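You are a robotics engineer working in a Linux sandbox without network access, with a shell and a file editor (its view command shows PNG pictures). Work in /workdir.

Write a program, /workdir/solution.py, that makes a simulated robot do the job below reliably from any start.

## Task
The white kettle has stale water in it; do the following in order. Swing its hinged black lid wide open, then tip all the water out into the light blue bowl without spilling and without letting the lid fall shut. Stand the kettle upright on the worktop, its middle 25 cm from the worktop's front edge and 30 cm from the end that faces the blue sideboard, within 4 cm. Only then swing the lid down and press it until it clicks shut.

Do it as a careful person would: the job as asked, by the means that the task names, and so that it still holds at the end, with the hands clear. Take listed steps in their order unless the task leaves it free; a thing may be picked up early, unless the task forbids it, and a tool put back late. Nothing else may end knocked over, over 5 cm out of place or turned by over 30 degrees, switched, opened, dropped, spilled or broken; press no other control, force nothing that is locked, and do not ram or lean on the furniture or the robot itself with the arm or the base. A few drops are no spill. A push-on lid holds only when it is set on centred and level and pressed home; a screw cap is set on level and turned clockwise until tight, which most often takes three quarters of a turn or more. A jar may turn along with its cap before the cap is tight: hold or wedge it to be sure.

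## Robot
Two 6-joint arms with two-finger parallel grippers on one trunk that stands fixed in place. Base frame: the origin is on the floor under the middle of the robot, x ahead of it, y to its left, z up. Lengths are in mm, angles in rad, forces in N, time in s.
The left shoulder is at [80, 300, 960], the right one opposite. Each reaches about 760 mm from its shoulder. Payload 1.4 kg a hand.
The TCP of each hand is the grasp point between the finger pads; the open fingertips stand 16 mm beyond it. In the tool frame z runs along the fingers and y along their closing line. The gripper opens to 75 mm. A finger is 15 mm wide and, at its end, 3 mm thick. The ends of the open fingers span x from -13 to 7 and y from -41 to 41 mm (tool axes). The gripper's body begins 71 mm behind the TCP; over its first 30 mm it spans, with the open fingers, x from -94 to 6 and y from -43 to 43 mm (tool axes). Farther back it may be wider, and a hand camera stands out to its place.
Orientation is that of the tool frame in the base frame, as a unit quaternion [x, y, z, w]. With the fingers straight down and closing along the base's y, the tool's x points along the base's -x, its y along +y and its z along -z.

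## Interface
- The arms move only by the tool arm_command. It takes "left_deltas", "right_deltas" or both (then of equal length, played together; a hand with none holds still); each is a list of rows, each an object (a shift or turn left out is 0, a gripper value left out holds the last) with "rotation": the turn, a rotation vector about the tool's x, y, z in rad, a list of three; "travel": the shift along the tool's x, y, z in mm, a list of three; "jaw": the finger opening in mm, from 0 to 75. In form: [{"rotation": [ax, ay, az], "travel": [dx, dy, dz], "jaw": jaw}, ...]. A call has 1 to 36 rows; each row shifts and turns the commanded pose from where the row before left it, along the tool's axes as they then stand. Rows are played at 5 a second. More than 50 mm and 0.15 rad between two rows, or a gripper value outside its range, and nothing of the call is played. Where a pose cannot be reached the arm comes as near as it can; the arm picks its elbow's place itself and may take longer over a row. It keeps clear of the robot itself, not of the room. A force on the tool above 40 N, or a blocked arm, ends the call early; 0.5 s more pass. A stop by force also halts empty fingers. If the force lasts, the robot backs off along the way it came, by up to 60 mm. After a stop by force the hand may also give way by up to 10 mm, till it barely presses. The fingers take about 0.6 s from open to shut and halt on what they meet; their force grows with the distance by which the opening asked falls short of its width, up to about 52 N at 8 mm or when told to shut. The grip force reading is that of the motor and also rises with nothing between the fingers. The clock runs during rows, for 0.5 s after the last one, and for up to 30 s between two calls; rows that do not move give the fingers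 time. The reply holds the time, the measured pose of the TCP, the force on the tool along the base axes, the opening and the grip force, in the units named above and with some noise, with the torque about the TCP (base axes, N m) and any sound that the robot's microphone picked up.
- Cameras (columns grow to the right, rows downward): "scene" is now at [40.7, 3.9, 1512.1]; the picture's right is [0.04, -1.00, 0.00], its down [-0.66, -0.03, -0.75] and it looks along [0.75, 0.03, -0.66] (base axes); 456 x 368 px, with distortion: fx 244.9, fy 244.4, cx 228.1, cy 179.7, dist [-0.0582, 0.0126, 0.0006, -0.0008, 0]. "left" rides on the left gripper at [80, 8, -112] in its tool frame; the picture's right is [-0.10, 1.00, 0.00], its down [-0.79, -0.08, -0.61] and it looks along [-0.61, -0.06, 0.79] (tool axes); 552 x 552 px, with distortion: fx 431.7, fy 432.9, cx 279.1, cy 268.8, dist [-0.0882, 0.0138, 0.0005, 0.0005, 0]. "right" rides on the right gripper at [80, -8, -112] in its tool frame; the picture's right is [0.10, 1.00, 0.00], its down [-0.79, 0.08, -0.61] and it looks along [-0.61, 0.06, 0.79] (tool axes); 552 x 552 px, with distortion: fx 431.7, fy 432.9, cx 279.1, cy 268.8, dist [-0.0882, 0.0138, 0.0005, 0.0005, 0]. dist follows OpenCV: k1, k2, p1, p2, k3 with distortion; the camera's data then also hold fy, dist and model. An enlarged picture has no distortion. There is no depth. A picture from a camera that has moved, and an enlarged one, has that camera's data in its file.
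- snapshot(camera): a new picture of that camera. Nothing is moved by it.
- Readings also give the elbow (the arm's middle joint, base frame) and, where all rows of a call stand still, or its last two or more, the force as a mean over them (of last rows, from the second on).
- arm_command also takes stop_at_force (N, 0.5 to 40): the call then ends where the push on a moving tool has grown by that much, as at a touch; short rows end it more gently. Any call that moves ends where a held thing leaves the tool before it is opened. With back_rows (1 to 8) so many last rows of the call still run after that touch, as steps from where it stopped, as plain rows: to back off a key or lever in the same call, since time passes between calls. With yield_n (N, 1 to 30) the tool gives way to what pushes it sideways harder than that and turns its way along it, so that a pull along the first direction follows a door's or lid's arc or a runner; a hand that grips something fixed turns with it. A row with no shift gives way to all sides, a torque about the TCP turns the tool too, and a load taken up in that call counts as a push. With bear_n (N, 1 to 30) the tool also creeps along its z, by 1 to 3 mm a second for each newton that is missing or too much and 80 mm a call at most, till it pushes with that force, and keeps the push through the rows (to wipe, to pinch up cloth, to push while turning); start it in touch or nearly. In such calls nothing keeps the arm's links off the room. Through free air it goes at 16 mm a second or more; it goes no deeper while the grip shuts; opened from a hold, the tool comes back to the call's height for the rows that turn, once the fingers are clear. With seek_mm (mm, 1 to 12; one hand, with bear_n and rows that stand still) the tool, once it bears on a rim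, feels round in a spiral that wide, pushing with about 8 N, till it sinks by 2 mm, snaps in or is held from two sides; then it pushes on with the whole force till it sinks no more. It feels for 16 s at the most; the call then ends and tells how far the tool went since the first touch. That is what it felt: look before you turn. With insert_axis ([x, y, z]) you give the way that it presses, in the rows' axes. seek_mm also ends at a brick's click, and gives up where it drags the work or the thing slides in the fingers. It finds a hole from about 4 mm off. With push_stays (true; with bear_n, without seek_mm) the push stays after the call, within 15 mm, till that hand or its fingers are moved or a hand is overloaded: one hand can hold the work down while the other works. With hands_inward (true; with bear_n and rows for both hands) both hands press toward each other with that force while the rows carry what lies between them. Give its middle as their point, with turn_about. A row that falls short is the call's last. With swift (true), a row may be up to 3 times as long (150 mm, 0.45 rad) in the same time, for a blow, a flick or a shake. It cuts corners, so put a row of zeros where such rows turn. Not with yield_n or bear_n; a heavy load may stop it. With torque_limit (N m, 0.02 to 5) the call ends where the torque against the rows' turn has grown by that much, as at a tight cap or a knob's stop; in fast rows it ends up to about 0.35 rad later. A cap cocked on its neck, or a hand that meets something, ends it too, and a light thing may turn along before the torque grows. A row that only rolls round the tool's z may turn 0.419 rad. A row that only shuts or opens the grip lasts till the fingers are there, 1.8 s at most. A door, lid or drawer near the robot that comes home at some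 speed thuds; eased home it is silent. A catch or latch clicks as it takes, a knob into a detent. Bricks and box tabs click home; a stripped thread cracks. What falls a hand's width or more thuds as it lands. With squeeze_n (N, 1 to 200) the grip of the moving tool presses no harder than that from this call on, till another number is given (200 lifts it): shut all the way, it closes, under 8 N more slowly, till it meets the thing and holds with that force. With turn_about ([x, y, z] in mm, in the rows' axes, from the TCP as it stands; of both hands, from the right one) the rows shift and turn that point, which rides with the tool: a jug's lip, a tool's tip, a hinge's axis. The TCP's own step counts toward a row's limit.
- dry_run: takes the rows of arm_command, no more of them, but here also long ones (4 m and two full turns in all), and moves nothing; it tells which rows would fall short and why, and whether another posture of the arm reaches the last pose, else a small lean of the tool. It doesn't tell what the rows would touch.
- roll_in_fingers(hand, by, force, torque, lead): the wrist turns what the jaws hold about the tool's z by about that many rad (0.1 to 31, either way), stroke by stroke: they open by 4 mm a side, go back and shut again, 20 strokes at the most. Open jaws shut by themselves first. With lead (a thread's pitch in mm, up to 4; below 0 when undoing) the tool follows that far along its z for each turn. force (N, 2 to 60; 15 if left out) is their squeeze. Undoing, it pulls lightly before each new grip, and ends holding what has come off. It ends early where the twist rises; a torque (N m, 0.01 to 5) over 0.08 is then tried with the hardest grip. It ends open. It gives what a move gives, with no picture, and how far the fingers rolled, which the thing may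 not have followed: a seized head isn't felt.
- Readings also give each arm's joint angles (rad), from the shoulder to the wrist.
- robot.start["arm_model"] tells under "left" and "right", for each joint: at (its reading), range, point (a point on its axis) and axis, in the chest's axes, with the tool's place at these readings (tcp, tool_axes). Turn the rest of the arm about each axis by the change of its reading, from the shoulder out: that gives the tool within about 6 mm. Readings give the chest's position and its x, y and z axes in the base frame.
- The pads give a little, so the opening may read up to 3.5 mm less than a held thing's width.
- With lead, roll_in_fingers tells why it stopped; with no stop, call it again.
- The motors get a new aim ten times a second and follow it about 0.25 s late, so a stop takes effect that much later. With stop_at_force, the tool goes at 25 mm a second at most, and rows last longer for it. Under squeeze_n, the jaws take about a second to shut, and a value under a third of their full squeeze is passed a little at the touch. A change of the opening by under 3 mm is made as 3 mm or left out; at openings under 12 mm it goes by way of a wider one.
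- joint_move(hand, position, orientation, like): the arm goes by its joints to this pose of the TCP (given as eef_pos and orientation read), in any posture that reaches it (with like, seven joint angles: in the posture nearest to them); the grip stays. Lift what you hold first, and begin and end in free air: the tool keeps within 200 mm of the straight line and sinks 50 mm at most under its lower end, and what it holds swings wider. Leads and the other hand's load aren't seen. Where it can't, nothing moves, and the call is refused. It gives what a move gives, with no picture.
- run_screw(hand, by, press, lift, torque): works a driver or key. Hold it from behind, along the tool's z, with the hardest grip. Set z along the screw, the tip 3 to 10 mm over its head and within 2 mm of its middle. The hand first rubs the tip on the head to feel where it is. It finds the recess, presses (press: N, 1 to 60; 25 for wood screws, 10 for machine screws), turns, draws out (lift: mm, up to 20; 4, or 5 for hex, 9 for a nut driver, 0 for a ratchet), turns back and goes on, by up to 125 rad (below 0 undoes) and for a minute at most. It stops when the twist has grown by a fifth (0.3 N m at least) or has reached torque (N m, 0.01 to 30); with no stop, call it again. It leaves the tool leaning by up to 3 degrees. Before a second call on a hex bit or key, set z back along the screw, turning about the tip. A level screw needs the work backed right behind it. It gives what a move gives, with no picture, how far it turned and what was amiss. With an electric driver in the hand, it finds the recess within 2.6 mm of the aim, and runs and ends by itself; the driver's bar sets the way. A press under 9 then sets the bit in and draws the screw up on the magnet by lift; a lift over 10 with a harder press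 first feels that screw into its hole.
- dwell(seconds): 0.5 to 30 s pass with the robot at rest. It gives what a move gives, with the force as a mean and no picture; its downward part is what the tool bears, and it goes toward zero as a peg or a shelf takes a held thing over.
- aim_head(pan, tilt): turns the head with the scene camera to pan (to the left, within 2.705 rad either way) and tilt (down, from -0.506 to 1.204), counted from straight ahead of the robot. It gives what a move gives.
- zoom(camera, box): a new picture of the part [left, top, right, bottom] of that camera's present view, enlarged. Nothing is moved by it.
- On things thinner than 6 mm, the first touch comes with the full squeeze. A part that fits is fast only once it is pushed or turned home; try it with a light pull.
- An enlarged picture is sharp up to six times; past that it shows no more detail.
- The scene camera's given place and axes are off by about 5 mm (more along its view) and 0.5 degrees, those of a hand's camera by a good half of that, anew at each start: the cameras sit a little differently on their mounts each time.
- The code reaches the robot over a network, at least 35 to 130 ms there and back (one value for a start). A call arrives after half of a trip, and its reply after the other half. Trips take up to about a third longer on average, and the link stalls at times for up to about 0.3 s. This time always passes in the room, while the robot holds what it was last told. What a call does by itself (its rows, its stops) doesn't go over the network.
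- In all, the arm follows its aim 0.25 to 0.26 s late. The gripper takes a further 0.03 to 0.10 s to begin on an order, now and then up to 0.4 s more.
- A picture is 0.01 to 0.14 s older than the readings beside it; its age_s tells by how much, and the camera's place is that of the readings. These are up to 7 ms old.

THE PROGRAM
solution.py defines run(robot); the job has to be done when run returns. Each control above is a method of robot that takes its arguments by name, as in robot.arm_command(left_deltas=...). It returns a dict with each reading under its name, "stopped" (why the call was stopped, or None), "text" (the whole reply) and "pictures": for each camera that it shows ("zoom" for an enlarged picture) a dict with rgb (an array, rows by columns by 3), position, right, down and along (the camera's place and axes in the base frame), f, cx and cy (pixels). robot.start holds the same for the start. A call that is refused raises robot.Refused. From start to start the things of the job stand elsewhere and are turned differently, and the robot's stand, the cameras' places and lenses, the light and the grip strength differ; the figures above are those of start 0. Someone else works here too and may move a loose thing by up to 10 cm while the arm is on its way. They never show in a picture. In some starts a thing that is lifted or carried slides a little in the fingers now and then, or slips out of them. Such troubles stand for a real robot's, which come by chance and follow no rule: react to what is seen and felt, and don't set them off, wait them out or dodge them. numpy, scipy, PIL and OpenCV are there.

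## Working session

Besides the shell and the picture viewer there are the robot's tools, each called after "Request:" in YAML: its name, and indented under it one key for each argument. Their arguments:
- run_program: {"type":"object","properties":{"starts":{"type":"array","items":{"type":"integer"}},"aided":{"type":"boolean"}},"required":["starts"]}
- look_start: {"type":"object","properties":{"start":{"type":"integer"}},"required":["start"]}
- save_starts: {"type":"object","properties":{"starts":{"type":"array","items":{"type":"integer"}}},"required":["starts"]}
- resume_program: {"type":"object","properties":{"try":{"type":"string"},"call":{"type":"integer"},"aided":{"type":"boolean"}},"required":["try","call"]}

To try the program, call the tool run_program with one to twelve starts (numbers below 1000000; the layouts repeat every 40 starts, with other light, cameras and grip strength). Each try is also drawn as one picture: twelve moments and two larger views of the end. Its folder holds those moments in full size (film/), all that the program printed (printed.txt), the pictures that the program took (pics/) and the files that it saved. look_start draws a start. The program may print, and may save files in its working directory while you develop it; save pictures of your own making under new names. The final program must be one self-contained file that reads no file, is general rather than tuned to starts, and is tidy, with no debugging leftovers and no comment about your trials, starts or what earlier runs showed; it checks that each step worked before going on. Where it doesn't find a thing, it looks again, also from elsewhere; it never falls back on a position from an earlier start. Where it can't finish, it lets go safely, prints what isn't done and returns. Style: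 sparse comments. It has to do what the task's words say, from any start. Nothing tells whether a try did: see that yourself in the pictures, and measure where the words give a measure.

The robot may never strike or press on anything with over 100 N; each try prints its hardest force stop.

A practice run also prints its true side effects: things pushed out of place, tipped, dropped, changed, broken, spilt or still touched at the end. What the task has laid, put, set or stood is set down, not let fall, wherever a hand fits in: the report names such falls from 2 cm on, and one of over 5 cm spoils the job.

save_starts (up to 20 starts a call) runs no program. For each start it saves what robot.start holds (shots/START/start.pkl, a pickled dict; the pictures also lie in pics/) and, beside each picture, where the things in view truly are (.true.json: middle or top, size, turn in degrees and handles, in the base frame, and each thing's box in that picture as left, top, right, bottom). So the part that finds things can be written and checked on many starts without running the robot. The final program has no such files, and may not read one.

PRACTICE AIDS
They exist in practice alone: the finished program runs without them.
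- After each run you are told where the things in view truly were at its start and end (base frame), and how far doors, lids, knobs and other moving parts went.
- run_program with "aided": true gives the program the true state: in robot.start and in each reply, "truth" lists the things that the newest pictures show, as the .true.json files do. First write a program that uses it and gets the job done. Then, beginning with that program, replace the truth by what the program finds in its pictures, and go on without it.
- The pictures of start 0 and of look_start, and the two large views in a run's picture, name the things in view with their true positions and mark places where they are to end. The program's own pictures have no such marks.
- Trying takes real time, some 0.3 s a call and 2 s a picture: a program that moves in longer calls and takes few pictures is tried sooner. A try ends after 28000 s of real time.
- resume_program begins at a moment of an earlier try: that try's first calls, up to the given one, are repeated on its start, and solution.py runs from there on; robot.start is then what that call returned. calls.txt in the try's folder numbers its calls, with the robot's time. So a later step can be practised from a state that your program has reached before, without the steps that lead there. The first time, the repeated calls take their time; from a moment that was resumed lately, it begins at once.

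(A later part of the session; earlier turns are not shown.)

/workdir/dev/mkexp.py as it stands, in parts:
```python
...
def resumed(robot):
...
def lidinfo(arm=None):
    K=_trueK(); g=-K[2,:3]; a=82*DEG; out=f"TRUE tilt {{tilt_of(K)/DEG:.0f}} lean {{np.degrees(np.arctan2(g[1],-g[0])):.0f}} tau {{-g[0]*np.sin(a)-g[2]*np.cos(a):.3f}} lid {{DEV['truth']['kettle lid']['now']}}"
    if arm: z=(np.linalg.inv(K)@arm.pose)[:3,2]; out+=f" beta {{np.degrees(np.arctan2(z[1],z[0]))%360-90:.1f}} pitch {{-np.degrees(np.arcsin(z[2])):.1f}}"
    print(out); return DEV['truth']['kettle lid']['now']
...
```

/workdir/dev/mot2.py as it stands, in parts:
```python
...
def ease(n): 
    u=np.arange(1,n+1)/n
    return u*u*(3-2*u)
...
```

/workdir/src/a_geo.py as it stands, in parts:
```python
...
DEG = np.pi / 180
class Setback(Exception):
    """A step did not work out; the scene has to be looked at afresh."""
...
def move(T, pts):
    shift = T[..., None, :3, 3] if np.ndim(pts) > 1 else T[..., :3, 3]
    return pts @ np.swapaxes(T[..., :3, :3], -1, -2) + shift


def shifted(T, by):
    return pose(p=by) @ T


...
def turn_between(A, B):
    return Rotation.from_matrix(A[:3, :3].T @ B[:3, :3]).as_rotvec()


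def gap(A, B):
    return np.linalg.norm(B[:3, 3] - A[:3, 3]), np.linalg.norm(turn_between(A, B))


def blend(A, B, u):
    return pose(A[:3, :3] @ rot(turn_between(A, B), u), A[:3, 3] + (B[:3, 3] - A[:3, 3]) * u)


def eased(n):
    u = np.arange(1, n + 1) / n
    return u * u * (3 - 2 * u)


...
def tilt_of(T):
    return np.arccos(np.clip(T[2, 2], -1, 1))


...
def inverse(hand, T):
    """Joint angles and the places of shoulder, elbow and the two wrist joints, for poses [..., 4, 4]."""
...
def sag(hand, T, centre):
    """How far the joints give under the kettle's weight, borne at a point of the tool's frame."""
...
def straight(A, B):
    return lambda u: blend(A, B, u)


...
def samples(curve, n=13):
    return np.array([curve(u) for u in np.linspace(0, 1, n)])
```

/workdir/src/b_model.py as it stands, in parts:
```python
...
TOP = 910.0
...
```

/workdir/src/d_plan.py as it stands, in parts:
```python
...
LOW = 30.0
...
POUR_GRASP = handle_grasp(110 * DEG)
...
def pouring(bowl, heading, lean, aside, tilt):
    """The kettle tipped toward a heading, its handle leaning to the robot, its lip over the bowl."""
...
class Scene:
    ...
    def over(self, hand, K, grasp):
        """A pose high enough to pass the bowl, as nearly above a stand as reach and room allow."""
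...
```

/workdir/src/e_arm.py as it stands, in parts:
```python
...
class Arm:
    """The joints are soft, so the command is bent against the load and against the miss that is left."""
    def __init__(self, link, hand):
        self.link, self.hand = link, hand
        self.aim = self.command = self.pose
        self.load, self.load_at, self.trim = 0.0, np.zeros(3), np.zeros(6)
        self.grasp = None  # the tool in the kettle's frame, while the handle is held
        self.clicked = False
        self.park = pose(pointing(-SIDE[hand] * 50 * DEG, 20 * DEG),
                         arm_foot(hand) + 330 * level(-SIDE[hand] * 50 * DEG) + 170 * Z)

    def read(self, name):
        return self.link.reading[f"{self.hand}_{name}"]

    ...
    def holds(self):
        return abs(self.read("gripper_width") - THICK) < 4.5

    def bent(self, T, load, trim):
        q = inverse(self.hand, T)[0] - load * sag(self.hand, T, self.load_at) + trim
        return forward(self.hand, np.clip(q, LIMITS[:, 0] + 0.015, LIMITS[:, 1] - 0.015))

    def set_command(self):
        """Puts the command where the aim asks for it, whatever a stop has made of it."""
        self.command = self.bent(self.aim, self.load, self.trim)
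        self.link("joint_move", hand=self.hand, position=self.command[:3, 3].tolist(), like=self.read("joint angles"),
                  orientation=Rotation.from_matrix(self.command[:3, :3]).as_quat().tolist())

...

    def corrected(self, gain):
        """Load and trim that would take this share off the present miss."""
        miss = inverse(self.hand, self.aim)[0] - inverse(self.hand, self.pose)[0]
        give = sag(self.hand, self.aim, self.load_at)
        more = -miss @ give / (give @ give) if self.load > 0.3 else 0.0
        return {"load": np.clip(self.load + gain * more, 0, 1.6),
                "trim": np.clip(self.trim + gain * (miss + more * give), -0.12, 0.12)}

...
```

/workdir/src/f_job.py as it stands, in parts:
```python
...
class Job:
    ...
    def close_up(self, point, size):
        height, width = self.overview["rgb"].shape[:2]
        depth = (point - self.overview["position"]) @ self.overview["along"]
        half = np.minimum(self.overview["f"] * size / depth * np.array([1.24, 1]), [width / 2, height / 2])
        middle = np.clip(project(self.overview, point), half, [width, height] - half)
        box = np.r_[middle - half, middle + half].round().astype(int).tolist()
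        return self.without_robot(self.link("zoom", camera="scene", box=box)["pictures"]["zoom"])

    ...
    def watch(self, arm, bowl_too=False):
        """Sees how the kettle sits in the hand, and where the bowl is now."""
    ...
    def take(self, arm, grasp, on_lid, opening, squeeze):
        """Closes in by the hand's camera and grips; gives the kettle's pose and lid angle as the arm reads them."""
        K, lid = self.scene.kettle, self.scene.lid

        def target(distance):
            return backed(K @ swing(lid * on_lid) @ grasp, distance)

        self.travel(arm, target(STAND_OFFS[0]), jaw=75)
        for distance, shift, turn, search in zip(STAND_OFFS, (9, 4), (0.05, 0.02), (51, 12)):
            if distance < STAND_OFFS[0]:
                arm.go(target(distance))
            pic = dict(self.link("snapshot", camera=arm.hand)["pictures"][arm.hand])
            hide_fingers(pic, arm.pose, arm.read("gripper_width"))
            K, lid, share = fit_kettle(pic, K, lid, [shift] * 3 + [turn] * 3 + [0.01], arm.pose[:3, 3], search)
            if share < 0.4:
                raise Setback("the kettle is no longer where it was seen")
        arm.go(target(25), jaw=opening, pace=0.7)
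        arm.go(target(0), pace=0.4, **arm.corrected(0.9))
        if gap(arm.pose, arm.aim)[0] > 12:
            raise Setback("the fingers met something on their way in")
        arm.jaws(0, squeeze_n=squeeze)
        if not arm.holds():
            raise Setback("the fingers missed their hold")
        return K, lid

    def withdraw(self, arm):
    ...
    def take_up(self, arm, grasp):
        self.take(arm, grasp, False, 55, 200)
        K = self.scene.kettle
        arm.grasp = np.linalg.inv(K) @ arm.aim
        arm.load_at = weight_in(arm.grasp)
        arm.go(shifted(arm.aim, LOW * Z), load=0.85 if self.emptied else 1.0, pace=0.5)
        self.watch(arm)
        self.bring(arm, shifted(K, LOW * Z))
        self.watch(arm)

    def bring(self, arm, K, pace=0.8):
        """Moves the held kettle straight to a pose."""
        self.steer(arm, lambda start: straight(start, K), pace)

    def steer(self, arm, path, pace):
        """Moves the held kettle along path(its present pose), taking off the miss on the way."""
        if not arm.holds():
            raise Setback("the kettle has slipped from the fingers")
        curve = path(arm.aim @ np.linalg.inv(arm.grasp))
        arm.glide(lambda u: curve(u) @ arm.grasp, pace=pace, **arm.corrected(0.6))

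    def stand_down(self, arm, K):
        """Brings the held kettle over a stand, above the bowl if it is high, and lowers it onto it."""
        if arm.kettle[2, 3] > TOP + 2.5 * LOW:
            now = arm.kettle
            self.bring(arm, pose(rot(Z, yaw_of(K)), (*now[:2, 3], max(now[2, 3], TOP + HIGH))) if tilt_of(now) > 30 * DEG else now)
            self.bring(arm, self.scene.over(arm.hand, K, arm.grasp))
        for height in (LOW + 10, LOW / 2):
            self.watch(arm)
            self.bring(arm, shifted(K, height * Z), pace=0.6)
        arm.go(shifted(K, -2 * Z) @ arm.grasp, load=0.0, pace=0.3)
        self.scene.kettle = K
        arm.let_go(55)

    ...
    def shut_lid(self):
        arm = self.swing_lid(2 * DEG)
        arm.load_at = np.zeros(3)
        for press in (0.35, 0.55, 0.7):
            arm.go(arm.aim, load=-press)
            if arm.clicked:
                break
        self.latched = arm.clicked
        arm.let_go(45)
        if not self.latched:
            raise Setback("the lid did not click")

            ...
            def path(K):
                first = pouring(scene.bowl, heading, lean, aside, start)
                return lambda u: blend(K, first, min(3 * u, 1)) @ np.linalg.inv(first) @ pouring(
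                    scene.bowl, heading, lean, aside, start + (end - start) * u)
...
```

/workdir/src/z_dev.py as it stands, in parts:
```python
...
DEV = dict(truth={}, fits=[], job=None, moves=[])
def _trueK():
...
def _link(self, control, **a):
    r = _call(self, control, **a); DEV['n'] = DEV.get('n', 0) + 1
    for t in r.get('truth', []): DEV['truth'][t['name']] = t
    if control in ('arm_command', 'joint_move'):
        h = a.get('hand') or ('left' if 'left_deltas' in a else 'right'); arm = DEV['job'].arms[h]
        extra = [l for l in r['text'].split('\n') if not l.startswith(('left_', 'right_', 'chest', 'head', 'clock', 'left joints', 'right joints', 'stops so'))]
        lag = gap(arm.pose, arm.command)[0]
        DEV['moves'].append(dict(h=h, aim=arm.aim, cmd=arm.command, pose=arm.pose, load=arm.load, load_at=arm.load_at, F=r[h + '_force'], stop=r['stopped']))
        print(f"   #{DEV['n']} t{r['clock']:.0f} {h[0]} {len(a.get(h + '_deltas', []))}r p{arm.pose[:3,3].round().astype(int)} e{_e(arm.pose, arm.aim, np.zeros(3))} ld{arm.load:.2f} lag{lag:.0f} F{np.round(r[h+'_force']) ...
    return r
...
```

Request:
resume_program:
  try: "016_start21"
  call: 70
  aided: true

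```text
start 21: the program ran to its end; ended at 273 s after 68 calls; force stops 0; side effects: kettle is still touched; picture: runs/019_start21/film.png
truly, at the start (base frame, mm): kettle lid middle [564.0, 103.0, 1109.0], turned to -0.0 degrees (shut 0.0, open 82.0); kettle middle [554.0, 76.0, 1008.0], turned -110.0 degrees; bowl middle [534.0, -206.0, 951.0], turned 83.0 degrees; kettle switch middle [455.0, 87.0, 932.0], turned to -0.0 degrees (shut 0.0, open 14.0)
truly, at the end (base frame, mm): kettle lid middle [613.0, 114.0, 1147.0], turned to -0.0 degrees (shut 0.0, open 82.0); kettle middle [624.0, 86.0, 1047.0], turned -70.0 degrees; bowl middle [534.0, -206.0, 951.0], turned 82.0 degrees; kettle switch middle [542.0, 30.0, 970.0], turned to 0.0 degrees (shut 0.0, open 14.0); spray bottle trigger middle [908.0, -94.0, 1135.0], turned to -0.0 degrees (shut 0.0, open 20.0); spray bottle middle [908.0, -130.0, 1045.0], turned -90.0 degrees; lid middle [878.0, 210.0, 998.0], turned -90.0 degrees; biscuit tin middle [878.0, 210.0, 952.0], turned -90.0 degrees
truly, parts that move: kettle lid turns from 0 (shut) to 82 (open) degrees: -0 at the start, -0 to 80.7 on the way, -0 at the end; kettle switch turns from 0 (shut) to 14 (open) degrees: -0 at the start, -0 to -0 on the way, 0 at the end; spray bottle trigger turns from 0 (shut) to 20 (open) degrees: -0 at the start, -0 to -0 on the way, -0 at the end
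123 t252 r 8r p[ 662   -8 1047] e[ -3  -4 -45][-5  6  0] ld1.03 lag174 F[-11  -8  -9] w22.1 stopped in row 8 (right hand): the arm was blocked; the commanded pose is now the measured one
   #124 t253 r 0r p[ 669   -1 1077] e[  4   3 -15][ 1  0 -1] ld1.03 lag145 F[ -6  -3 -14] w22.1
TEST j4 .08 BLOCKED 2.9 3.7
   #125 t256 r 8r p[ 663   -7 1046] e[ -1  -3 -46][-4  6  0] ld1.03 lag176 F[-7 -6 -5] w22.1 stopped in row 8 (right hand): the arm was blocked; the commanded pose is now the measured one
   #126 t256 r 0r p[ 669   -2 1072] e[  4   3 -20][ 0  1 -1] ld1.03 lag150 F[  0   0 -15] w22.1
TEST j2 .03 BLOCKED -4.9 3.6
   #127 t259 r 8r p[ 662  -10 1046] e[ -2  -5 -45][-5  6 -1] ld1.03 lag175 F[-10  -5  -6] w22.1 stopped in row 8 (right hand): the arm was blocked; the commanded pose is now the measured one
   #128 t260 r 0r p[ 669   -3 1076] e[  5   2 -16][0 0 0] ld1.03 lag146 F[ -6  -6 -14] w22.1
TEST j3 .04 BLOCKED 4.1 3.6
   #129 t262 r 3r p[ 664  -10 1047] e[ -1  -6 -45][-5  6 -1] ld1.03 lag174 F[-9 -5 -5] w22.1 stopped in row 3 (right hand): the arm was blocked; the commanded pose is now the measured one
   #130 t263 r 0r p[ 670   -2 1072] e[  5   2 -19][ 0  1 -1] ld1.03 lag149 F[ -7  -6 -15] w22.1
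TEST yield BLOCKED -3.3 2.5
   #131 t265 r 4r p[ 662  -10 1045] e[ -3  -6 -47][-4  5 -1] ld1.03 lag164 F[ 5  2 -2] w22.1 stopped in row 4 (right hand): the arm was blocked; the commanded pose is now the measured one
   #132 t265 r 0r p[ 669   -3 1082] e[  4   2 -10][ 1  0 -1] ld1.03 lag140 F[ -9  -6 -14] w21.8
TEST yield down BLOCKED 9.0 2.8
   #133 t267 r 3r p[ 663  -10 1046] e[ -1  -6 -46][-4  6 -1] ld1.03 lag169 F[-11  -6  -7] w22.1 stopped in row 3 (right hand): the arm was blocked; the commanded pose is now the measured one
   #134 t268 r 0r p[ 670   -4 1077] e[  5   0 -15][ 0  0 -1] ld1.03 lag145 F[  7   4 -11] w21.8
TEST force BLOCKED -4.8 2.6
   #135 t270 r 3r p[ 663   -9 1047] e[ -2  -4 -45][-4  5 -1] ld1.03 lag168 F[ 4  3 -3] w22.1 stopped in row 3 (right hand): the arm was blocked; the commanded pose is now the measured one
   #136 t271 r 0r p[ 670   -4 1079] e[  5   1 -13][ 1  0 -1] ld1.03 lag143 F[  4   2 -11] w21.8
TEST swift BLOCKED 2.0 2.6
   #137 t272 r 3r p[ 663  -10 1046] e[ -2  -6 -45][-4  6 -1] ld1.03 lag169 F[ 4  1 -1] w21.8 stopped in row 3 (right hand): the arm was blocked; the commanded pose is now the measured one
   #138 t273 r 0r p[ 669   -3 1076] e[  5   2 -15][1 0 0] ld1.03 lag145 F[  2   1 -13] w21.8
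TEST torque BLOCKED -2.5 2.6
```

```bash
cd /workdir && cut -c1-150 runs/019_start21/printed.txt
```

```text
   #72 t162 r 7r p[ 664   -7 1048] e[ -1  -3 -44][-4  5  0] ld1.03 lag173 F[-9 -8 -5] w22.1 stopped in row 7 (right hand): the arm was blocked; the co
   #73 t163 r 0r p[ 668   -4 1068] e[  3   0 -24][-1  2  0] ld1.03 lag153 F[ -7  -4 -13] w22.1
   #74 t164 r 0r p[ 668   -4 1069] e[  3   1 -22][-1  2  0] ld1.03 lag152 F[  0   0 -11] w22.1
jm zero 0.8000000000000114
   #75 t165 r 0r p[ 668   -4 1070] e[  3   1 -22][-1  2  0] ld1.03 lag152 F[  1   0 -11] w22.1
jm zero 0.8000000000000114
   #76 t168 r 8r p[ 662   -9 1047] e[ -3  -4 -44][-4  6  0] ld1.03 lag174 F[-8 -5 -3] w22.1 stopped in row 8 (right hand): the arm was blocked; the co
   #77 t168 r 0r p[ 666   -4 1071] e[  2   1 -21][0 2 0] ld1.03 lag150 F[ -3  -3 -14] w22.1
TEST 15a BLOCKED 1.4 3.6
   #78 t171 r 8r p[ 661  -10 1046] e[ -3  -5 -45][-4  6 -1] ld1.03 lag175 F[-9 -6 -4] w22.4 stopped in row 8 (right hand): the arm was blocked; the co
   #79 t172 r 0r p[ 667   -5 1074] e[  2   0 -18][ 0  2 -1] ld1.03 lag148 F[  2   2 -11] w22.1
TEST 15b BLOCKED 2.6 3.6
   #80 t174 r 7r p[ 661  -10 1047] e[ -3  -6 -45][-4  6 -1] ld1.03 lag174 F[-9 -6 -6] w22.4 stopped in row 7 (right hand): the arm was blocked; the co
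   #81 t175 r 0r p[ 667   -4 1073] e[  3   0 -18][ 0  2 -1] ld1.03 lag148 F[ -4  -3 -12] w22.4
TEST 15c BLOCKED -0.4 3.4
   #82 t178 r 8r p[ 662  -10 1049] e[ -3  -5 -43][-5  6 -1] ld1.03 lag172 F[-8 -6 -4] w22.1 stopped in row 8 (right hand): the arm was blocked; the co
   #83 t179 r 0r p[ 667   -3 1074] e[  3   2 -18][0 1 0] ld1.03 lag147 F[ -8  -5 -13] w22.1
TEST 20 BLOCKED 0.7 3.6
   #84 t182 r 8r p[ 661  -10 1047] e[ -3  -6 -45][-4  6 -1] ld1.03 lag174 F[-8 -6 -4] w22.4 stopped in row 8 (right hand): the arm was blocked; the co
   #85 t183 r 0r p[ 667   -5 1077] e[  3   0 -14][ 0  1 -1] ld1.03 lag144 F[ -3  -3 -14] w22.1
TEST 25 BLOCKED 3.4 3.6
   #86 t185 r 8r p[ 661  -11 1048] e[ -3  -6 -44][-5  6 -1] ld1.03 lag173 F[-9 -6 -5] w22.4 stopped in row 8 (right hand): the arm was blocked; the co
   #87 t186 r 0r p[ 668   -4 1074] e[  3   0 -18][0 1 0] ld1.03 lag147 F[ -2  -2 -14] w22.4
TEST j4 .05 BLOCKED -3.3 3.6
   #88 t189 r 8r p[ 662   -9 1046] e[ -3  -5 -45][-5  6  0] ld1.03 lag175 F[-9 -7 -6] w22.4 stopped in row 8 (right hand): the arm was blocked; the co
   #89 t190 r 0r p[ 668   -4 1073] e[  3   1 -19][ 0  2 -1] ld1.03 lag148 F[ -1  -2 -14] w22.4
TEST j4 .08 BLOCKED -1.1 3.6
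   #90 t193 r 8r p[ 662   -9 1045] e[ -3  -4 -47][-5  6 -1] ld1.03 lag176 F[-10  -6  -6] w22.4 stopped in row 8 (right hand): the arm was blocked; the
   #91 t193 r 0r p[ 668   -2 1072] e[  4   2 -20][ 0  1 -1] ld1.03 lag150 F[  0  -1 -14] w22.4
TEST j2 .03 BLOCKED -1.1 3.6
   #92 t196 r 8r p[ 662   -9 1045] e[ -2  -5 -46][-5  6 -1] ld1.03 lag176 F[-10  -7  -6] w22.4 stopped in row 8 (right hand): the arm was blocked; the
   #93 t197 r 0r p[ 668   -3 1072] e[  4   1 -20][ 0  1 -1] ld1.03 lag150 F[ -1  -1 -14] w22.4
TEST j3 .04 BLOCKED 0.0 3.6
   #94 t200 r 8r p[ 661  -10 1046] e[ -3  -5 -46][-5  6 -1] ld1.03 lag175 F[-9 -6 -6] w22.4 stopped in row 8 (right hand): the arm was blocked; the co
   #95 t201 r 0r p[ 668   -4 1073] e[  4   0 -19][ 0  1 -1] ld1.03 lag149 F[ -1  -1 -15] w22.4
TEST 15a BLOCKED 0.9 3.6
   #96 t203 r 8r p[ 662  -11 1044] e[ -3  -7 -47][-5  6 -1] ld1.03 lag177 F[-10  -6  -7] w22.4 stopped in row 8 (right hand): the arm was blocked; the
   #97 t204 r 0r p[ 669   -4 1073] e[  4   0 -18][ 0  1 -1] ld1.03 lag148 F[ -7  -6 -13] w22.4
TEST 15b BLOCKED 0.5 3.6
   #98 t207 r 7r p[ 662  -10 1046] e[ -3  -6 -46][-5  6 -1] ld1.03 lag176 F[-10  -6  -7] w22.4 stopped in row 7 (right hand): the arm was blocked; the
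   #99 t208 r 0r p[ 669   -3 1075] e[  4   2 -17][ 0  1 -1] ld1.03 lag147 F[ -9  -6 -14] w22.4
TEST 15c BLOCKED 1.5 3.4
   #100 t210 r 8r p[ 662  -11 1047] e[ -3  -6 -45][-5  6 -1] ld1.03 lag174 F[-9 -5 -7] w22.4 stopped in row 8 (right hand): the arm was blocked; the c
   #101 t211 r 0r p[ 669   -3 1074] e[  4   2 -17][0 1 0] ld1.03 lag147 F[ 9  5 -9] w22.1
TEST 20 BLOCKED -0.3 3.6
   #102 t214 r 8r p[ 662  -10 1045] e[ -3  -5 -46][-5  6 -1] ld1.03 lag176 F[-10  -6  -8] w22.4 stopped in row 8 (right hand): the arm was blocked; th
   #103 t215 r 0r p[ 668   -3 1076] e[  4   1 -16][ 0  1 -1] ld1.03 lag146 F[  4   2 -11] w22.1
TEST 25 BLOCKED 1.4 3.6
   #104 t218 r 8r p[ 662  -10 1046] e[ -3  -6 -46][-5  6 -1] ld1.03 lag176 F[-7 -6 -4] w22.1 stopped in row 8 (right hand): the arm was blocked; the c
   #105 t218 r 0r p[ 669   -3 1072] e[  4   1 -20][ 0  1 -1] ld1.03 lag150 F[  3   1 -10] w22.1
TEST j4 .05 BLOCKED -4.0 3.6
   #106 t221 r 8r p[ 663  -11 1046] e[ -2  -7 -46][-5  6 -1] ld1.03 lag175 F[-7 -5 -4] w22.1 stopped in row 8 (right hand): the arm was blocked; the c
   #107 t222 r 0r p[ 669   -3 1072] e[  4   1 -19][ 0  1 -1] ld1.03 lag149 F[ -1  -1 -16] w22.1
TEST j4 .08 BLOCKED 0.4 3.6
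   #108 t225 r 8r p[ 663   -8 1045] e[ -2  -4 -47][-5  6 -1] ld1.03 lag176 F[-9 -5 -5] w22.1 stopped in row 8 (right hand): the arm was blocked; the c
   #109 t226 r 0r p[ 669   -2 1071] e[  5   2 -20][ 0  1 -1] ld1.03 lag150 F[ -3  -1 -14] w22.1
TEST j2 .03 BLOCKED -1.0 3.6
   #110 t228 r 8r p[ 663  -10 1045] e[ -2  -6 -47][-5  6 -1] ld1.03 lag177 F[-10  -6  -6] w22.1 stopped in row 8 (right hand): the arm was blocked; th
   #111 t229 r 0r p[ 669   -3 1071] e[  5   1 -21][ 0  1 -1] ld1.03 lag151 F[ -7  -5 -13] w22.1
TEST j3 .04 BLOCKED -0.5 3.6
   #112 t231 r 8r p[ 669   -3 1086] e[ 4  2 -5][ 1  0 -1] ld1.03 lag135 F[-10  -7 -14] w22.1
TEST 15a ok 15.6 2.2
   #113 t234 r 8r p[ 662  -10 1045] e[ -3  -5 -47][-4  6 -1] ld1.03 lag176 F[-8 -6 -6] w22.1 stopped in row 8 (right hand): the arm was blocked; the c
   #114 t235 r 0r p[ 669   -4 1080] e[  5   0 -12][ 1  1 -1] ld1.03 lag142 F[  0  -1 -13] w22.1
TEST 15b BLOCKED -6.8 3.5
   #115 t237 r 7r p[ 662  -10 1046] e[ -3  -6 -46][-5  6 -1] ld1.03 lag175 F[-10  -7  -6] w22.1 stopped in row 7 (right hand): the arm was blocked; th
   #116 t238 r 0r p[ 669   -2 1079] e[  4   2 -13][ 1  0 -1] ld1.03 lag143 F[-11  -8 -14] w22.1
TEST 15c BLOCKED -0.6 3.4
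   #117 t241 r 8r p[ 662   -9 1045] e[ -3  -5 -46][-4  6 -1] ld1.03 lag176 F[-12  -6  -7] w22.1 stopped in row 8 (right hand): the arm was blocked; th
   #118 t242 r 0r p[ 668   -2 1078] e[  4   2 -14][ 0  0 -1] ld1.03 lag143 F[ -2  -2 -13] w22.1
TEST 20 BLOCKED -0.9 3.6
   #119 t245 r 8r p[ 662   -8 1047] e[ -3  -4 -45][-5  6  0] ld1.03 lag174 F[-10  -6  -6] w22.1 stopped in row 8 (right hand): the arm was blocked; th
   #120 t246 r 0r p[ 668   -2 1078] e[  4   2 -13][0 1 0] ld1.03 lag143 F[ 6  2 -9] w22.1
TEST 25 BLOCKED 0.2 3.6
   #121 t248 r 8r p[ 662  -10 1047] e[ -3  -5 -45][-5  6 -1] ld1.03 lag174 F[ 4  2 -4] w22.1 stopped in row 8 (right hand): the arm was blocked; the c
   #122 t249 r 0r p[ 670   -3 1074] e[  5   1 -18][1 1 0] ld1.03 lag148 F[ 8  6 -9] w22.1
TEST j4 .05 BLOCKED -4.5 3.7
   #123 t252 r 8r p[ 662   -8 1047] e[ -3  -4 -45][-5  6  0] ld1.03 lag174 F[-11  -8  -9] w22.1 stopped in row 8 (right hand): the arm was blocked; th
   #124 t253 r 0r p[ 669   -1 1077] e[  4   3 -15][ 1  0 -1] ld1.03 lag145 F[ -6  -3 -14] w22.1
TEST j4 .08 BLOCKED 2.9 3.7
   #125 t256 r 8r p[ 663   -7 1046] e[ -1  -3 -46][-4  6  0] ld1.03 lag176 F[-7 -6 -5] w22.1 stopped in row 8 (right hand): the arm was blocked; the c
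   #126 t256 r 0r p[ 669   -2 1072] e[  4   3 -20][ 0  1 -1] ld1.03 lag150 F[  0   0 -15] w22.1
TEST j2 .03 BLOCKED -4.9 3.6
   #127 t259 r 8r p[ 662  -10 1046] e[ -2  -5 -45][-5  6 -1] ld1.03 lag175 F[-10  -5  -6] w22.1 stopped in row 8 (right hand): the arm was blocked; th
   #128 t260 r 0r p[ 669   -3 1076] e[  5   2 -16][0 0 0] ld1.03 lag146 F[ -6  -6 -14] w22.1
TEST j3 .04 BLOCKED 4.1 3.6
   #129 t262 r 3r p[ 664  -10 1047] e[ -1  -6 -45][-5  6 -1] ld1.03 lag174 F[-9 -5 -5] w22.1 stopped in row 3 (right hand): the arm was blocked; the c
   #130 t263 r 0r p[ 670   -2 1072] e[  5   2 -19][ 0  1 -1] ld1.03 lag149 F[ -7  -6 -15] w22.1
TEST yield BLOCKED -3.3 2.5
   #131 t265 r 4r p[ 662  -10 1045] e[ -3  -6 -47][-4  5 -1] ld1.03 lag164 F[ 5  2 -2] w22.1 stopped in row 4 (right hand): the arm was blocked; the c
   #132 t265 r 0r p[ 669   -3 1082] e[  4   2 -10][ 1  0 -1] ld1.03 lag140 F[ -9  -6 -14] w21.8
TEST yield down BLOCKED 9.0 2.8
   #133 t267 r 3r p[ 663  -10 1046] e[ -1  -6 -46][-4  6 -1] ld1.03 lag169 F[-11  -6  -7] w22.1 stopped in row 3 (right hand): the arm was blocked; th
   #134 t268 r 0r p[ 670   -4 1077] e[  5   0 -15][ 0  0 -1] ld1.03 lag145 F[  7   4 -11] w21.8
TEST force BLOCKED -4.8 2.6
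   #135 t270 r 3r p[ 663   -9 1047] e[ -2  -4 -45][-4  5 -1] ld1.03 lag168 F[ 4  3 -3] w22.1 stopped in row 3 (right hand): the arm was blocked; the c
   #136 t271 r 0r p[ 670   -4 1079] e[  5   1 -13][ 1  0 -1] ld1.03 lag143 F[  4   2 -11] w21.8
TEST swift BLOCKED 2.0 2.6
   #137 t272 r 3r p[ 663  -10 1046] e[ -2  -6 -45][-4  6 -1] ld1.03 lag169 F[ 4  1 -1] w21.8 stopped in row 3 (right hand): the arm was blocked; the c
   #138 t273 r 0r p[ 669   -3 1076] e[  5   2 -15][1 0 0] ld1.03 lag145 F[  2   1 -13] w21.8
TEST torque BLOCKED -2.5 2.6
```

```bash
cd /workdir
cat > dev/exp12.py <<'E'
def run(robot):
    job=resumed(robot); arm=job.arms['right']; arm.grasp=np.linalg.inv(_trueK())@arm.pose
    def T(): return job.link.reading['clock']
    def step(d,tag=''):
        t=T(); arm.aim=shifted(arm.aim,np.array(d,float)); arm.set_command(); print('   step',d,'dt %.2f'%(T()-t))
    for d in [[0,0,0]]*2+[[0,0,-5]]*6+[[0,0,0]]*2+[[0,0,5]]*6+[[0,-25,0]]*3+[[0,-50,0],[0,-100,0],[0,-150,0],[0,0,0],[0,375,0],[0,0,0]]:
        step(d)
    job.close_up(move(arm.kettle,130*Z),220); lidinfo(arm)
E
python3 dev/mkexp.py runs/016_start21 42 dev/exp12.py
```

```text
(no output)
```

Request:
resume_program:
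  try: "016_start21"
  call: 42
  aided: true

```text
start 21: the program ran to its end; ended at 97 s after 27 calls; force stops 0; side effects: kettle is still touched; picture: runs/020_start21/film.png
truly, at the start (base frame, mm): kettle lid middle [564.0, 103.0, 1109.0], turned to -0.0 degrees (shut 0.0, open 82.0); kettle middle [554.0, 76.0, 1008.0], turned -110.0 degrees; bowl middle [534.0, -206.0, 951.0], turned 83.0 degrees; kettle switch middle [455.0, 87.0, 932.0], turned to -0.0 degrees (shut 0.0, open 14.0)
truly, at the end (base frame, mm): kettle lid middle [549.0, 51.0, 1308.0], turned to 81.8 degrees (shut 0.0, open 82.0); kettle middle [543.0, 75.0, 1150.0], turned -105.0 degrees; bowl middle [534.0, -206.0, 951.0], turned 83.0 degrees; kettle switch middle [439.0, 78.0, 1081.0], turned to 0.0 degrees (shut 0.0, open 14.0); spray bottle trigger middle [908.0, -94.0, 1135.0], turned to -0.0 degrees (shut 0.0, open 20.0); spray bottle middle [908.0, -130.0, 1045.0], turned -90.0 degrees
truly, parts that move: kettle lid turns from 0 (shut) to 82 (open) degrees: -0 at the start, -0 to 82 on the way, 81.8 at the end; kettle switch turns from 0 (shut) to 14 (open) degrees: -0 at the start, -0 to -0 on the way, 0 at the end; spray bottle trigger turns from 0 (shut) to 20 (open) degrees: -0 at the start, -0 to -0 on the way, -0 at the end; tap spout turns from 0 (shut) to 60 (open) degrees: 0 at the start, 0 to 0 on the way, 0 at the end
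   #48 t79 r 0r p[ 543  -16 1164] e[-2 -2 20][ 1 -1  0] ld1.12 lag117 F[ 4  4 -6] w21.8
   step [0, 0, -5] dt 0.80
   #49 t80 r 0r p[ 543  -16 1159] e[-2 -1 19][ 0 -1  0] ld1.12 lag118 F[ 3  3 -6] w21.8
   step [0, 0, -5] dt 0.80
   #50 t81 r 0r p[ 544  -16 1154] e[-1 -1 20][ 1 -1  0] ld1.12 lag117 F[ 3  2 -7] w21.8
   step [0, 0, -5] dt 0.80
   #51 t82 r 0r p[ 544  -16 1149] e[-1 -1 20][ 1 -1  0] ld1.12 lag118 F[ 3  3 -6] w21.8
   step [0, 0, -5] dt 0.80
   #52 t82 r 0r p[ 544  -16 1149] e[-1 -1 20][ 1 -1  0] ld1.12 lag118 F[ 2  3 -7] w21.8
   step [0, 0, 0] dt 0.80
   #53 t83 r 0r p[ 544  -16 1149] e[-1 -1 20][ 1 -1  0] ld1.12 lag118 F[ 2  3 -7] w21.8
   step [0, 0, 0] dt 0.90
   #54 t84 r 0r p[ 544  -16 1149] e[-1 -1 15][ 1 -1  0] ld1.12 lag122 F[  1   0 -10] w21.8
   step [0, 0, 5] dt 0.80
   #55 t85 r 0r p[ 544  -16 1150] e[-1 -1 11][ 0 -1  0] ld1.12 lag126 F[ -4  -3 -14] w21.8
   step [0, 0, 5] dt 0.80
   #56 t86 r 0r p[ 544  -16 1157] e[-1 -1 13][ 1 -1  0] ld1.12 lag124 F[ -2  -4 -14] w21.8
   step [0, 0, 5] dt 0.80
   #57 t86 r 0r p[ 543  -16 1162] e[-2 -2 13][ 1 -1  0] ld1.12 lag124 F[ -3  -5 -17] w21.8
   step [0, 0, 5] dt 0.80
   #58 t87 r 0r p[ 543  -16 1167] e[-1 -2 13][ 1 -1  0] ld1.12 lag124 F[ -5  -4 -17] w21.8
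   step [0, 0, 5] dt 0.80
   #59 t88 r 0r p[ 543  -17 1174] e[-2 -2 14][ 1 -1  0] ld1.12 lag123 F[ -2  -4 -13] w21.8
   step [0, 0, 5] dt 0.80
   #60 t89 r 0r p[ 546  -38 1172] e[ 1  2 12][ 1 -1  0] ld1.12 lag126 F[10  7 -5] w21.8
   step [0, -25, 0] dt 0.90
   #61 t90 r 0r p[ 546  -64 1174] e[ 1  1 14][ 0 -1  0] ld1.12 lag124 F[ 6  6 -6] w21.8
   step [0, -25, 0] dt 0.90
   #62 t91 r 0r p[ 546  -89 1170] e[ 1  1 11][ 0 -1  0] ld1.12 lag128 F[ 8  6 -6] w21.8
   step [0, -25, 0] dt 0.80
   #63 t92 r 0r p[ 545 -142 1171] e[ 0 -3 12][0 0 0] ld1.12 lag129 F[10  5 -5] w21.8
   step [0, -50, 0] dt 0.90
   #64 t92 r 0r p[ 545 -247 1171] e[ 1 -8 12][-1  0 -1] ld1.12 lag130 F[ 9  1 -5] w21.8
   step [0, -100, 0] dt 1.00
   #65 t94 r 0r p[ 545 -401 1163] e[  0 -11   4][-1  1 -2] ld1.12 lag126 F[ 8 -3 -7] w21.8
   step [0, -150, 0] dt 1.10
   #66 t94 r 0r p[ 547 -392 1164] e[ 2 -3  4][-1  0  0] ld1.12 lag125 F[ 6 -1 -8] w21.8
   step [0, 0, 0] dt 0.80
   #67 t96 r 0r p[ 534    1 1177] e[-11  16  18][ 2 -2  4] ld1.12 lag121 F[ -9  -5 -16] w21.8
   step [0, 375, 0] dt 1.40
   #68 t97 r 0r p[ 542  -20 1178] e[-3 -5 18][ 1 -2  0] ld1.12 lag119 F[ -5  -6 -14] w21.8
   step [0, 0, 0] dt 0.90
TRUE tilt 4 lean 87 tau 0.142 lid 81.8 beta 9.0 pitch -0.2
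```

```bash
cd /workdir
python3 - <<'E'
s=open('/workdir/src/e_arm.py').read()
a=s.index('    def set_command'); b=s.index('    def corrected')
s=s[:a]+'''    def check(self, reply):
        self.clicked |= "click" in reply["text"]
        if reply["stopped"] or "out of reach" in reply["text"]:
            self.aim = self.command = self.pose
            self.trim = np.zeros(6)
            raise Setback(reply["stopped"] or "a pose was out of reach")

    def step(self):
        """A short move by the joints to the present aim."""
        command = self.bent()
        reply = self.link("joint_move", hand=self.hand, position=command[:3, 3].tolist(), like=self.read("joint angles"),
                          orientation=Rotation.from_matrix(command[:3, :3]).as_quat().tolist())
        self.command = command
        self.check(reply)

    def send(self, commands, jaw=None, **options):
        rows = []
        for target in commands:
            start, (distance, turn) = self.command, gap(self.command, target)
            count = int(max(distance / 48, turn / 0.145)) + 1
            for i in range(count):
                last, self.command = self.command, blend(start, target, (i + 1) / count)
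                rows.append({"travel": (last[:3, :3].T @ (self.command - last)[:3, 3]).tolist(),
                             "rotation": turn_between(last, self.command).tolist()})
        if jaw is not None:
            rows[0]["jaw"] = jaw
        for i in range(0, len(rows), 36):
            self.check(self.link("arm_command", **{f"{self.hand}_deltas": rows[i:i + 36]}, **options))

    def glide(self, curve, pace=1.0, jaw=None, load=0.0, trim=None):
        """Follows a curve of poses from rest to rest, while load and trim go over to new values."""
        rows = int(length_of(curve) / pace + 8 * abs(load - self.load))
        changes = (self.load, load), (self.trim, self.trim if trim is None else trim)
        calls = rows // 34 + 1
        for call in range(calls):
            commands = []
            for u in (call + eased(max(rows // calls, 4))) / calls:
                self.aim, self.load, self.trim = curve(u), *(a + (b - a) * u for a, b in changes)
                commands.append(self.bent())
            self.send(commands, jaw)

    def go(self, T, **options):
        self.glide(straight(self.aim, T), **options)

    def bear(self, curve, pace=1.0, load=None):
        """Follows a curve with the kettle, in short joint moves, since rows would take its sag for a block.

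        Given a load, it takes the weight up or hands it over; else it takes off the miss as it goes.
        """
        first, trim = self.load, self.trim
        count = int(length_of(curve) / pace + (0 if load is None else 8 * abs(load - first))) + 1
        for u in np.arange(1, count + 1) / count:
            if load is None:
                self.load, self.trim = self.corrected(0.25)
            else:
                self.load, self.trim = first + (load - first) * u, trim * (1 - u * (load < first))
            self.aim = curve(u)
            self.step()
            if not self.holds():
                raise Setback("the kettle has slipped from the fingers")

'''+s[b:]
s=s.replace('''    def bent(self, T, load, trim):
        q = inverse(self.hand, T)[0] - load * sag(self.hand, T, self.load_at) + trim
''','''    def bent(self):
        q = inverse(self.hand, self.aim)[0] - self.load * sag(self.hand, self.aim, self.load_at) + self.trim
''')
s=s.replace('''        return {"load": np.clip(self.load + gain * more, 0, 1.6),
                "trim": np.clip(self.trim + gain * (miss + more * give), -0.12, 0.12)}''','''        return np.clip(self.load + gain * more, 0, 1.6), np.clip(self.trim + gain * (miss + more * give), -0.1, 0.1)''')
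s=s.replace('''        self.grasp = None
        self.go(self.pose, load=0.0, trim=np.zeros(6))''','''        self.grasp = None
        self.go(self.pose, trim=np.zeros(6))''')
open('/workdir/src/e_arm.py','w').write(s)

s=open('/workdir/src/a_geo.py').read()
s=s.rstrip('\n')+'''


def length_of(curve):
    """In steps of 16 mm or 3 degrees."""
    marks = samples(curve)
    return sum(max(distance / 16, turn / (3 * DEG)) for distance, turn in map(gap, marks, marks[1:]))


'''
open('/workdir/src/a_geo.py','w').write(s)

s=open('/workdir/src/f_job.py').read()
s=s.replace("arm.go(target(0), pace=0.4, **arm.corrected(0.9))","arm.go(target(0), pace=0.4, trim=arm.corrected(0.9)[1])")
s=s.replace("arm.set_command()","arm.step()")
s=s.replace("arm.go(shifted(arm.aim, LOW * Z), load=0.85 if self.emptied else 1.0, pace=0.5)\n        self.watch(arm)\n        self.bring(arm, shifted(K, LOW * Z))",
"arm.bear(straight(arm.aim, shifted(arm.aim, LOW / 2 * Z)), load=0.85 if self.emptied else 1.0)\n        self.bring(arm, shifted(K, LOW * Z), pace=0.2)")
s=s.replace('''        if not arm.holds():
            raise Setback("the kettle has slipped from the fingers")
        curve = path(arm.aim @ np.linalg.inv(arm.grasp))
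        arm.glide(lambda u: curve(u) @ arm.grasp, pace=pace, **arm.corrected(0.6))''','''        curve = path(arm.aim @ np.linalg.inv(arm.grasp))
        arm.bear(lambda u: curve(u) @ arm.grasp, pace)''')
s=s.replace("def bring(self, arm, K, pace=0.8)","def bring(self, arm, K, pace=1.0)")
s=s.replace("arm.go(shifted(K, -2 * Z) @ arm.grasp, load=0.0, pace=0.3)","arm.bear(straight(arm.aim, shifted(K, -2 * Z) @ arm.grasp), pace=0.5, load=0.0)")
s=s.replace("for press in (0.35, 0.55, 0.7)","for press in (0.3, 0.5)")
open('/workdir/src/f_job.py','w').write(s)
s=open('/workdir/src/z_dev.py').read()
s=s.replace("""        print(f"   #{DEV['n']} t""","""        if control == 'joint_move' and 'true' not in extra and DEV['truth'] and arm.grasp is not None:
            K = _trueK(); G = np.linalg.inv(K) @ arm.pose; z = G[:3, 2]; g = -K[2, :3]
            extra.append(f"| z{K[2,3]-TOP:.0f} t{tilt_of(K)/DEG:.0f} ln{np.degrees(np.arctan2(g[1],-g[0])):.0f} lid{DEV['truth']['kettle lid']['now']} b{np.degrees(np.arctan2(z[1],z[0]))%360-90:.0f} p{-np.degrees(np.arcsin(z[2])):.0f}")
        print(f"   #{DEV['n']} t""")
s=s.replace("lag = gap(arm.pose, arm.command)[0]","cmd = arm.bent() if control == 'joint_move' else arm.command; lag = gap(arm.pose, cmd)[0]").replace("cmd=arm.command,","cmd=cmd,")
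open('/workdir/src/z_dev.py','w').write(s)
E
cat > dev/exp13.py <<'E'
def _pour(self):
    arm, scene = self.arms["right"], self.scene
    self.take_up(arm, POUR_GRASP)
    self.bring(arm, scene.over("right", scene.kettle, arm.grasp))
    self.watch(arm)
    bowl=np.array([560,-200,940.]); bowl[:2]=np.minimum(scene.bowl[:2],[620,0])
    P=lambda ln,th: pouring(bowl,80*DEG,ln*DEG,0,th*DEG)
    self.bring(arm,P(0,20)); self.watch(arm)
    self.bring(arm,P(0,40)); self.watch(arm)
    for ln in (30,40,50,0):
        self.bring(arm,P(ln,65 if ln else 40),pace=0.8); lidinfo(arm); time.sleep(10); self.watch(arm); lidinfo(arm)
    for th in (45,50,54,58,62,66,72):
        self.bring(arm,P(0,th),pace=0.6); self.close_up(bowl+100*Z,250); a0=lidinfo(arm); time.sleep(29); self.close_up(bowl+100*Z,250)
        if lidinfo(arm)<a0-0.35: break
    raise KeyboardInterrupt
Job.pour=_pour
_run0=_run
def run(robot):
    try: _run0(robot)
    except KeyboardInterrupt: pass
E
python3 dev/mkexp.py runs/016_start21 0 dev/exp13.py
```

```text
(no output)
```

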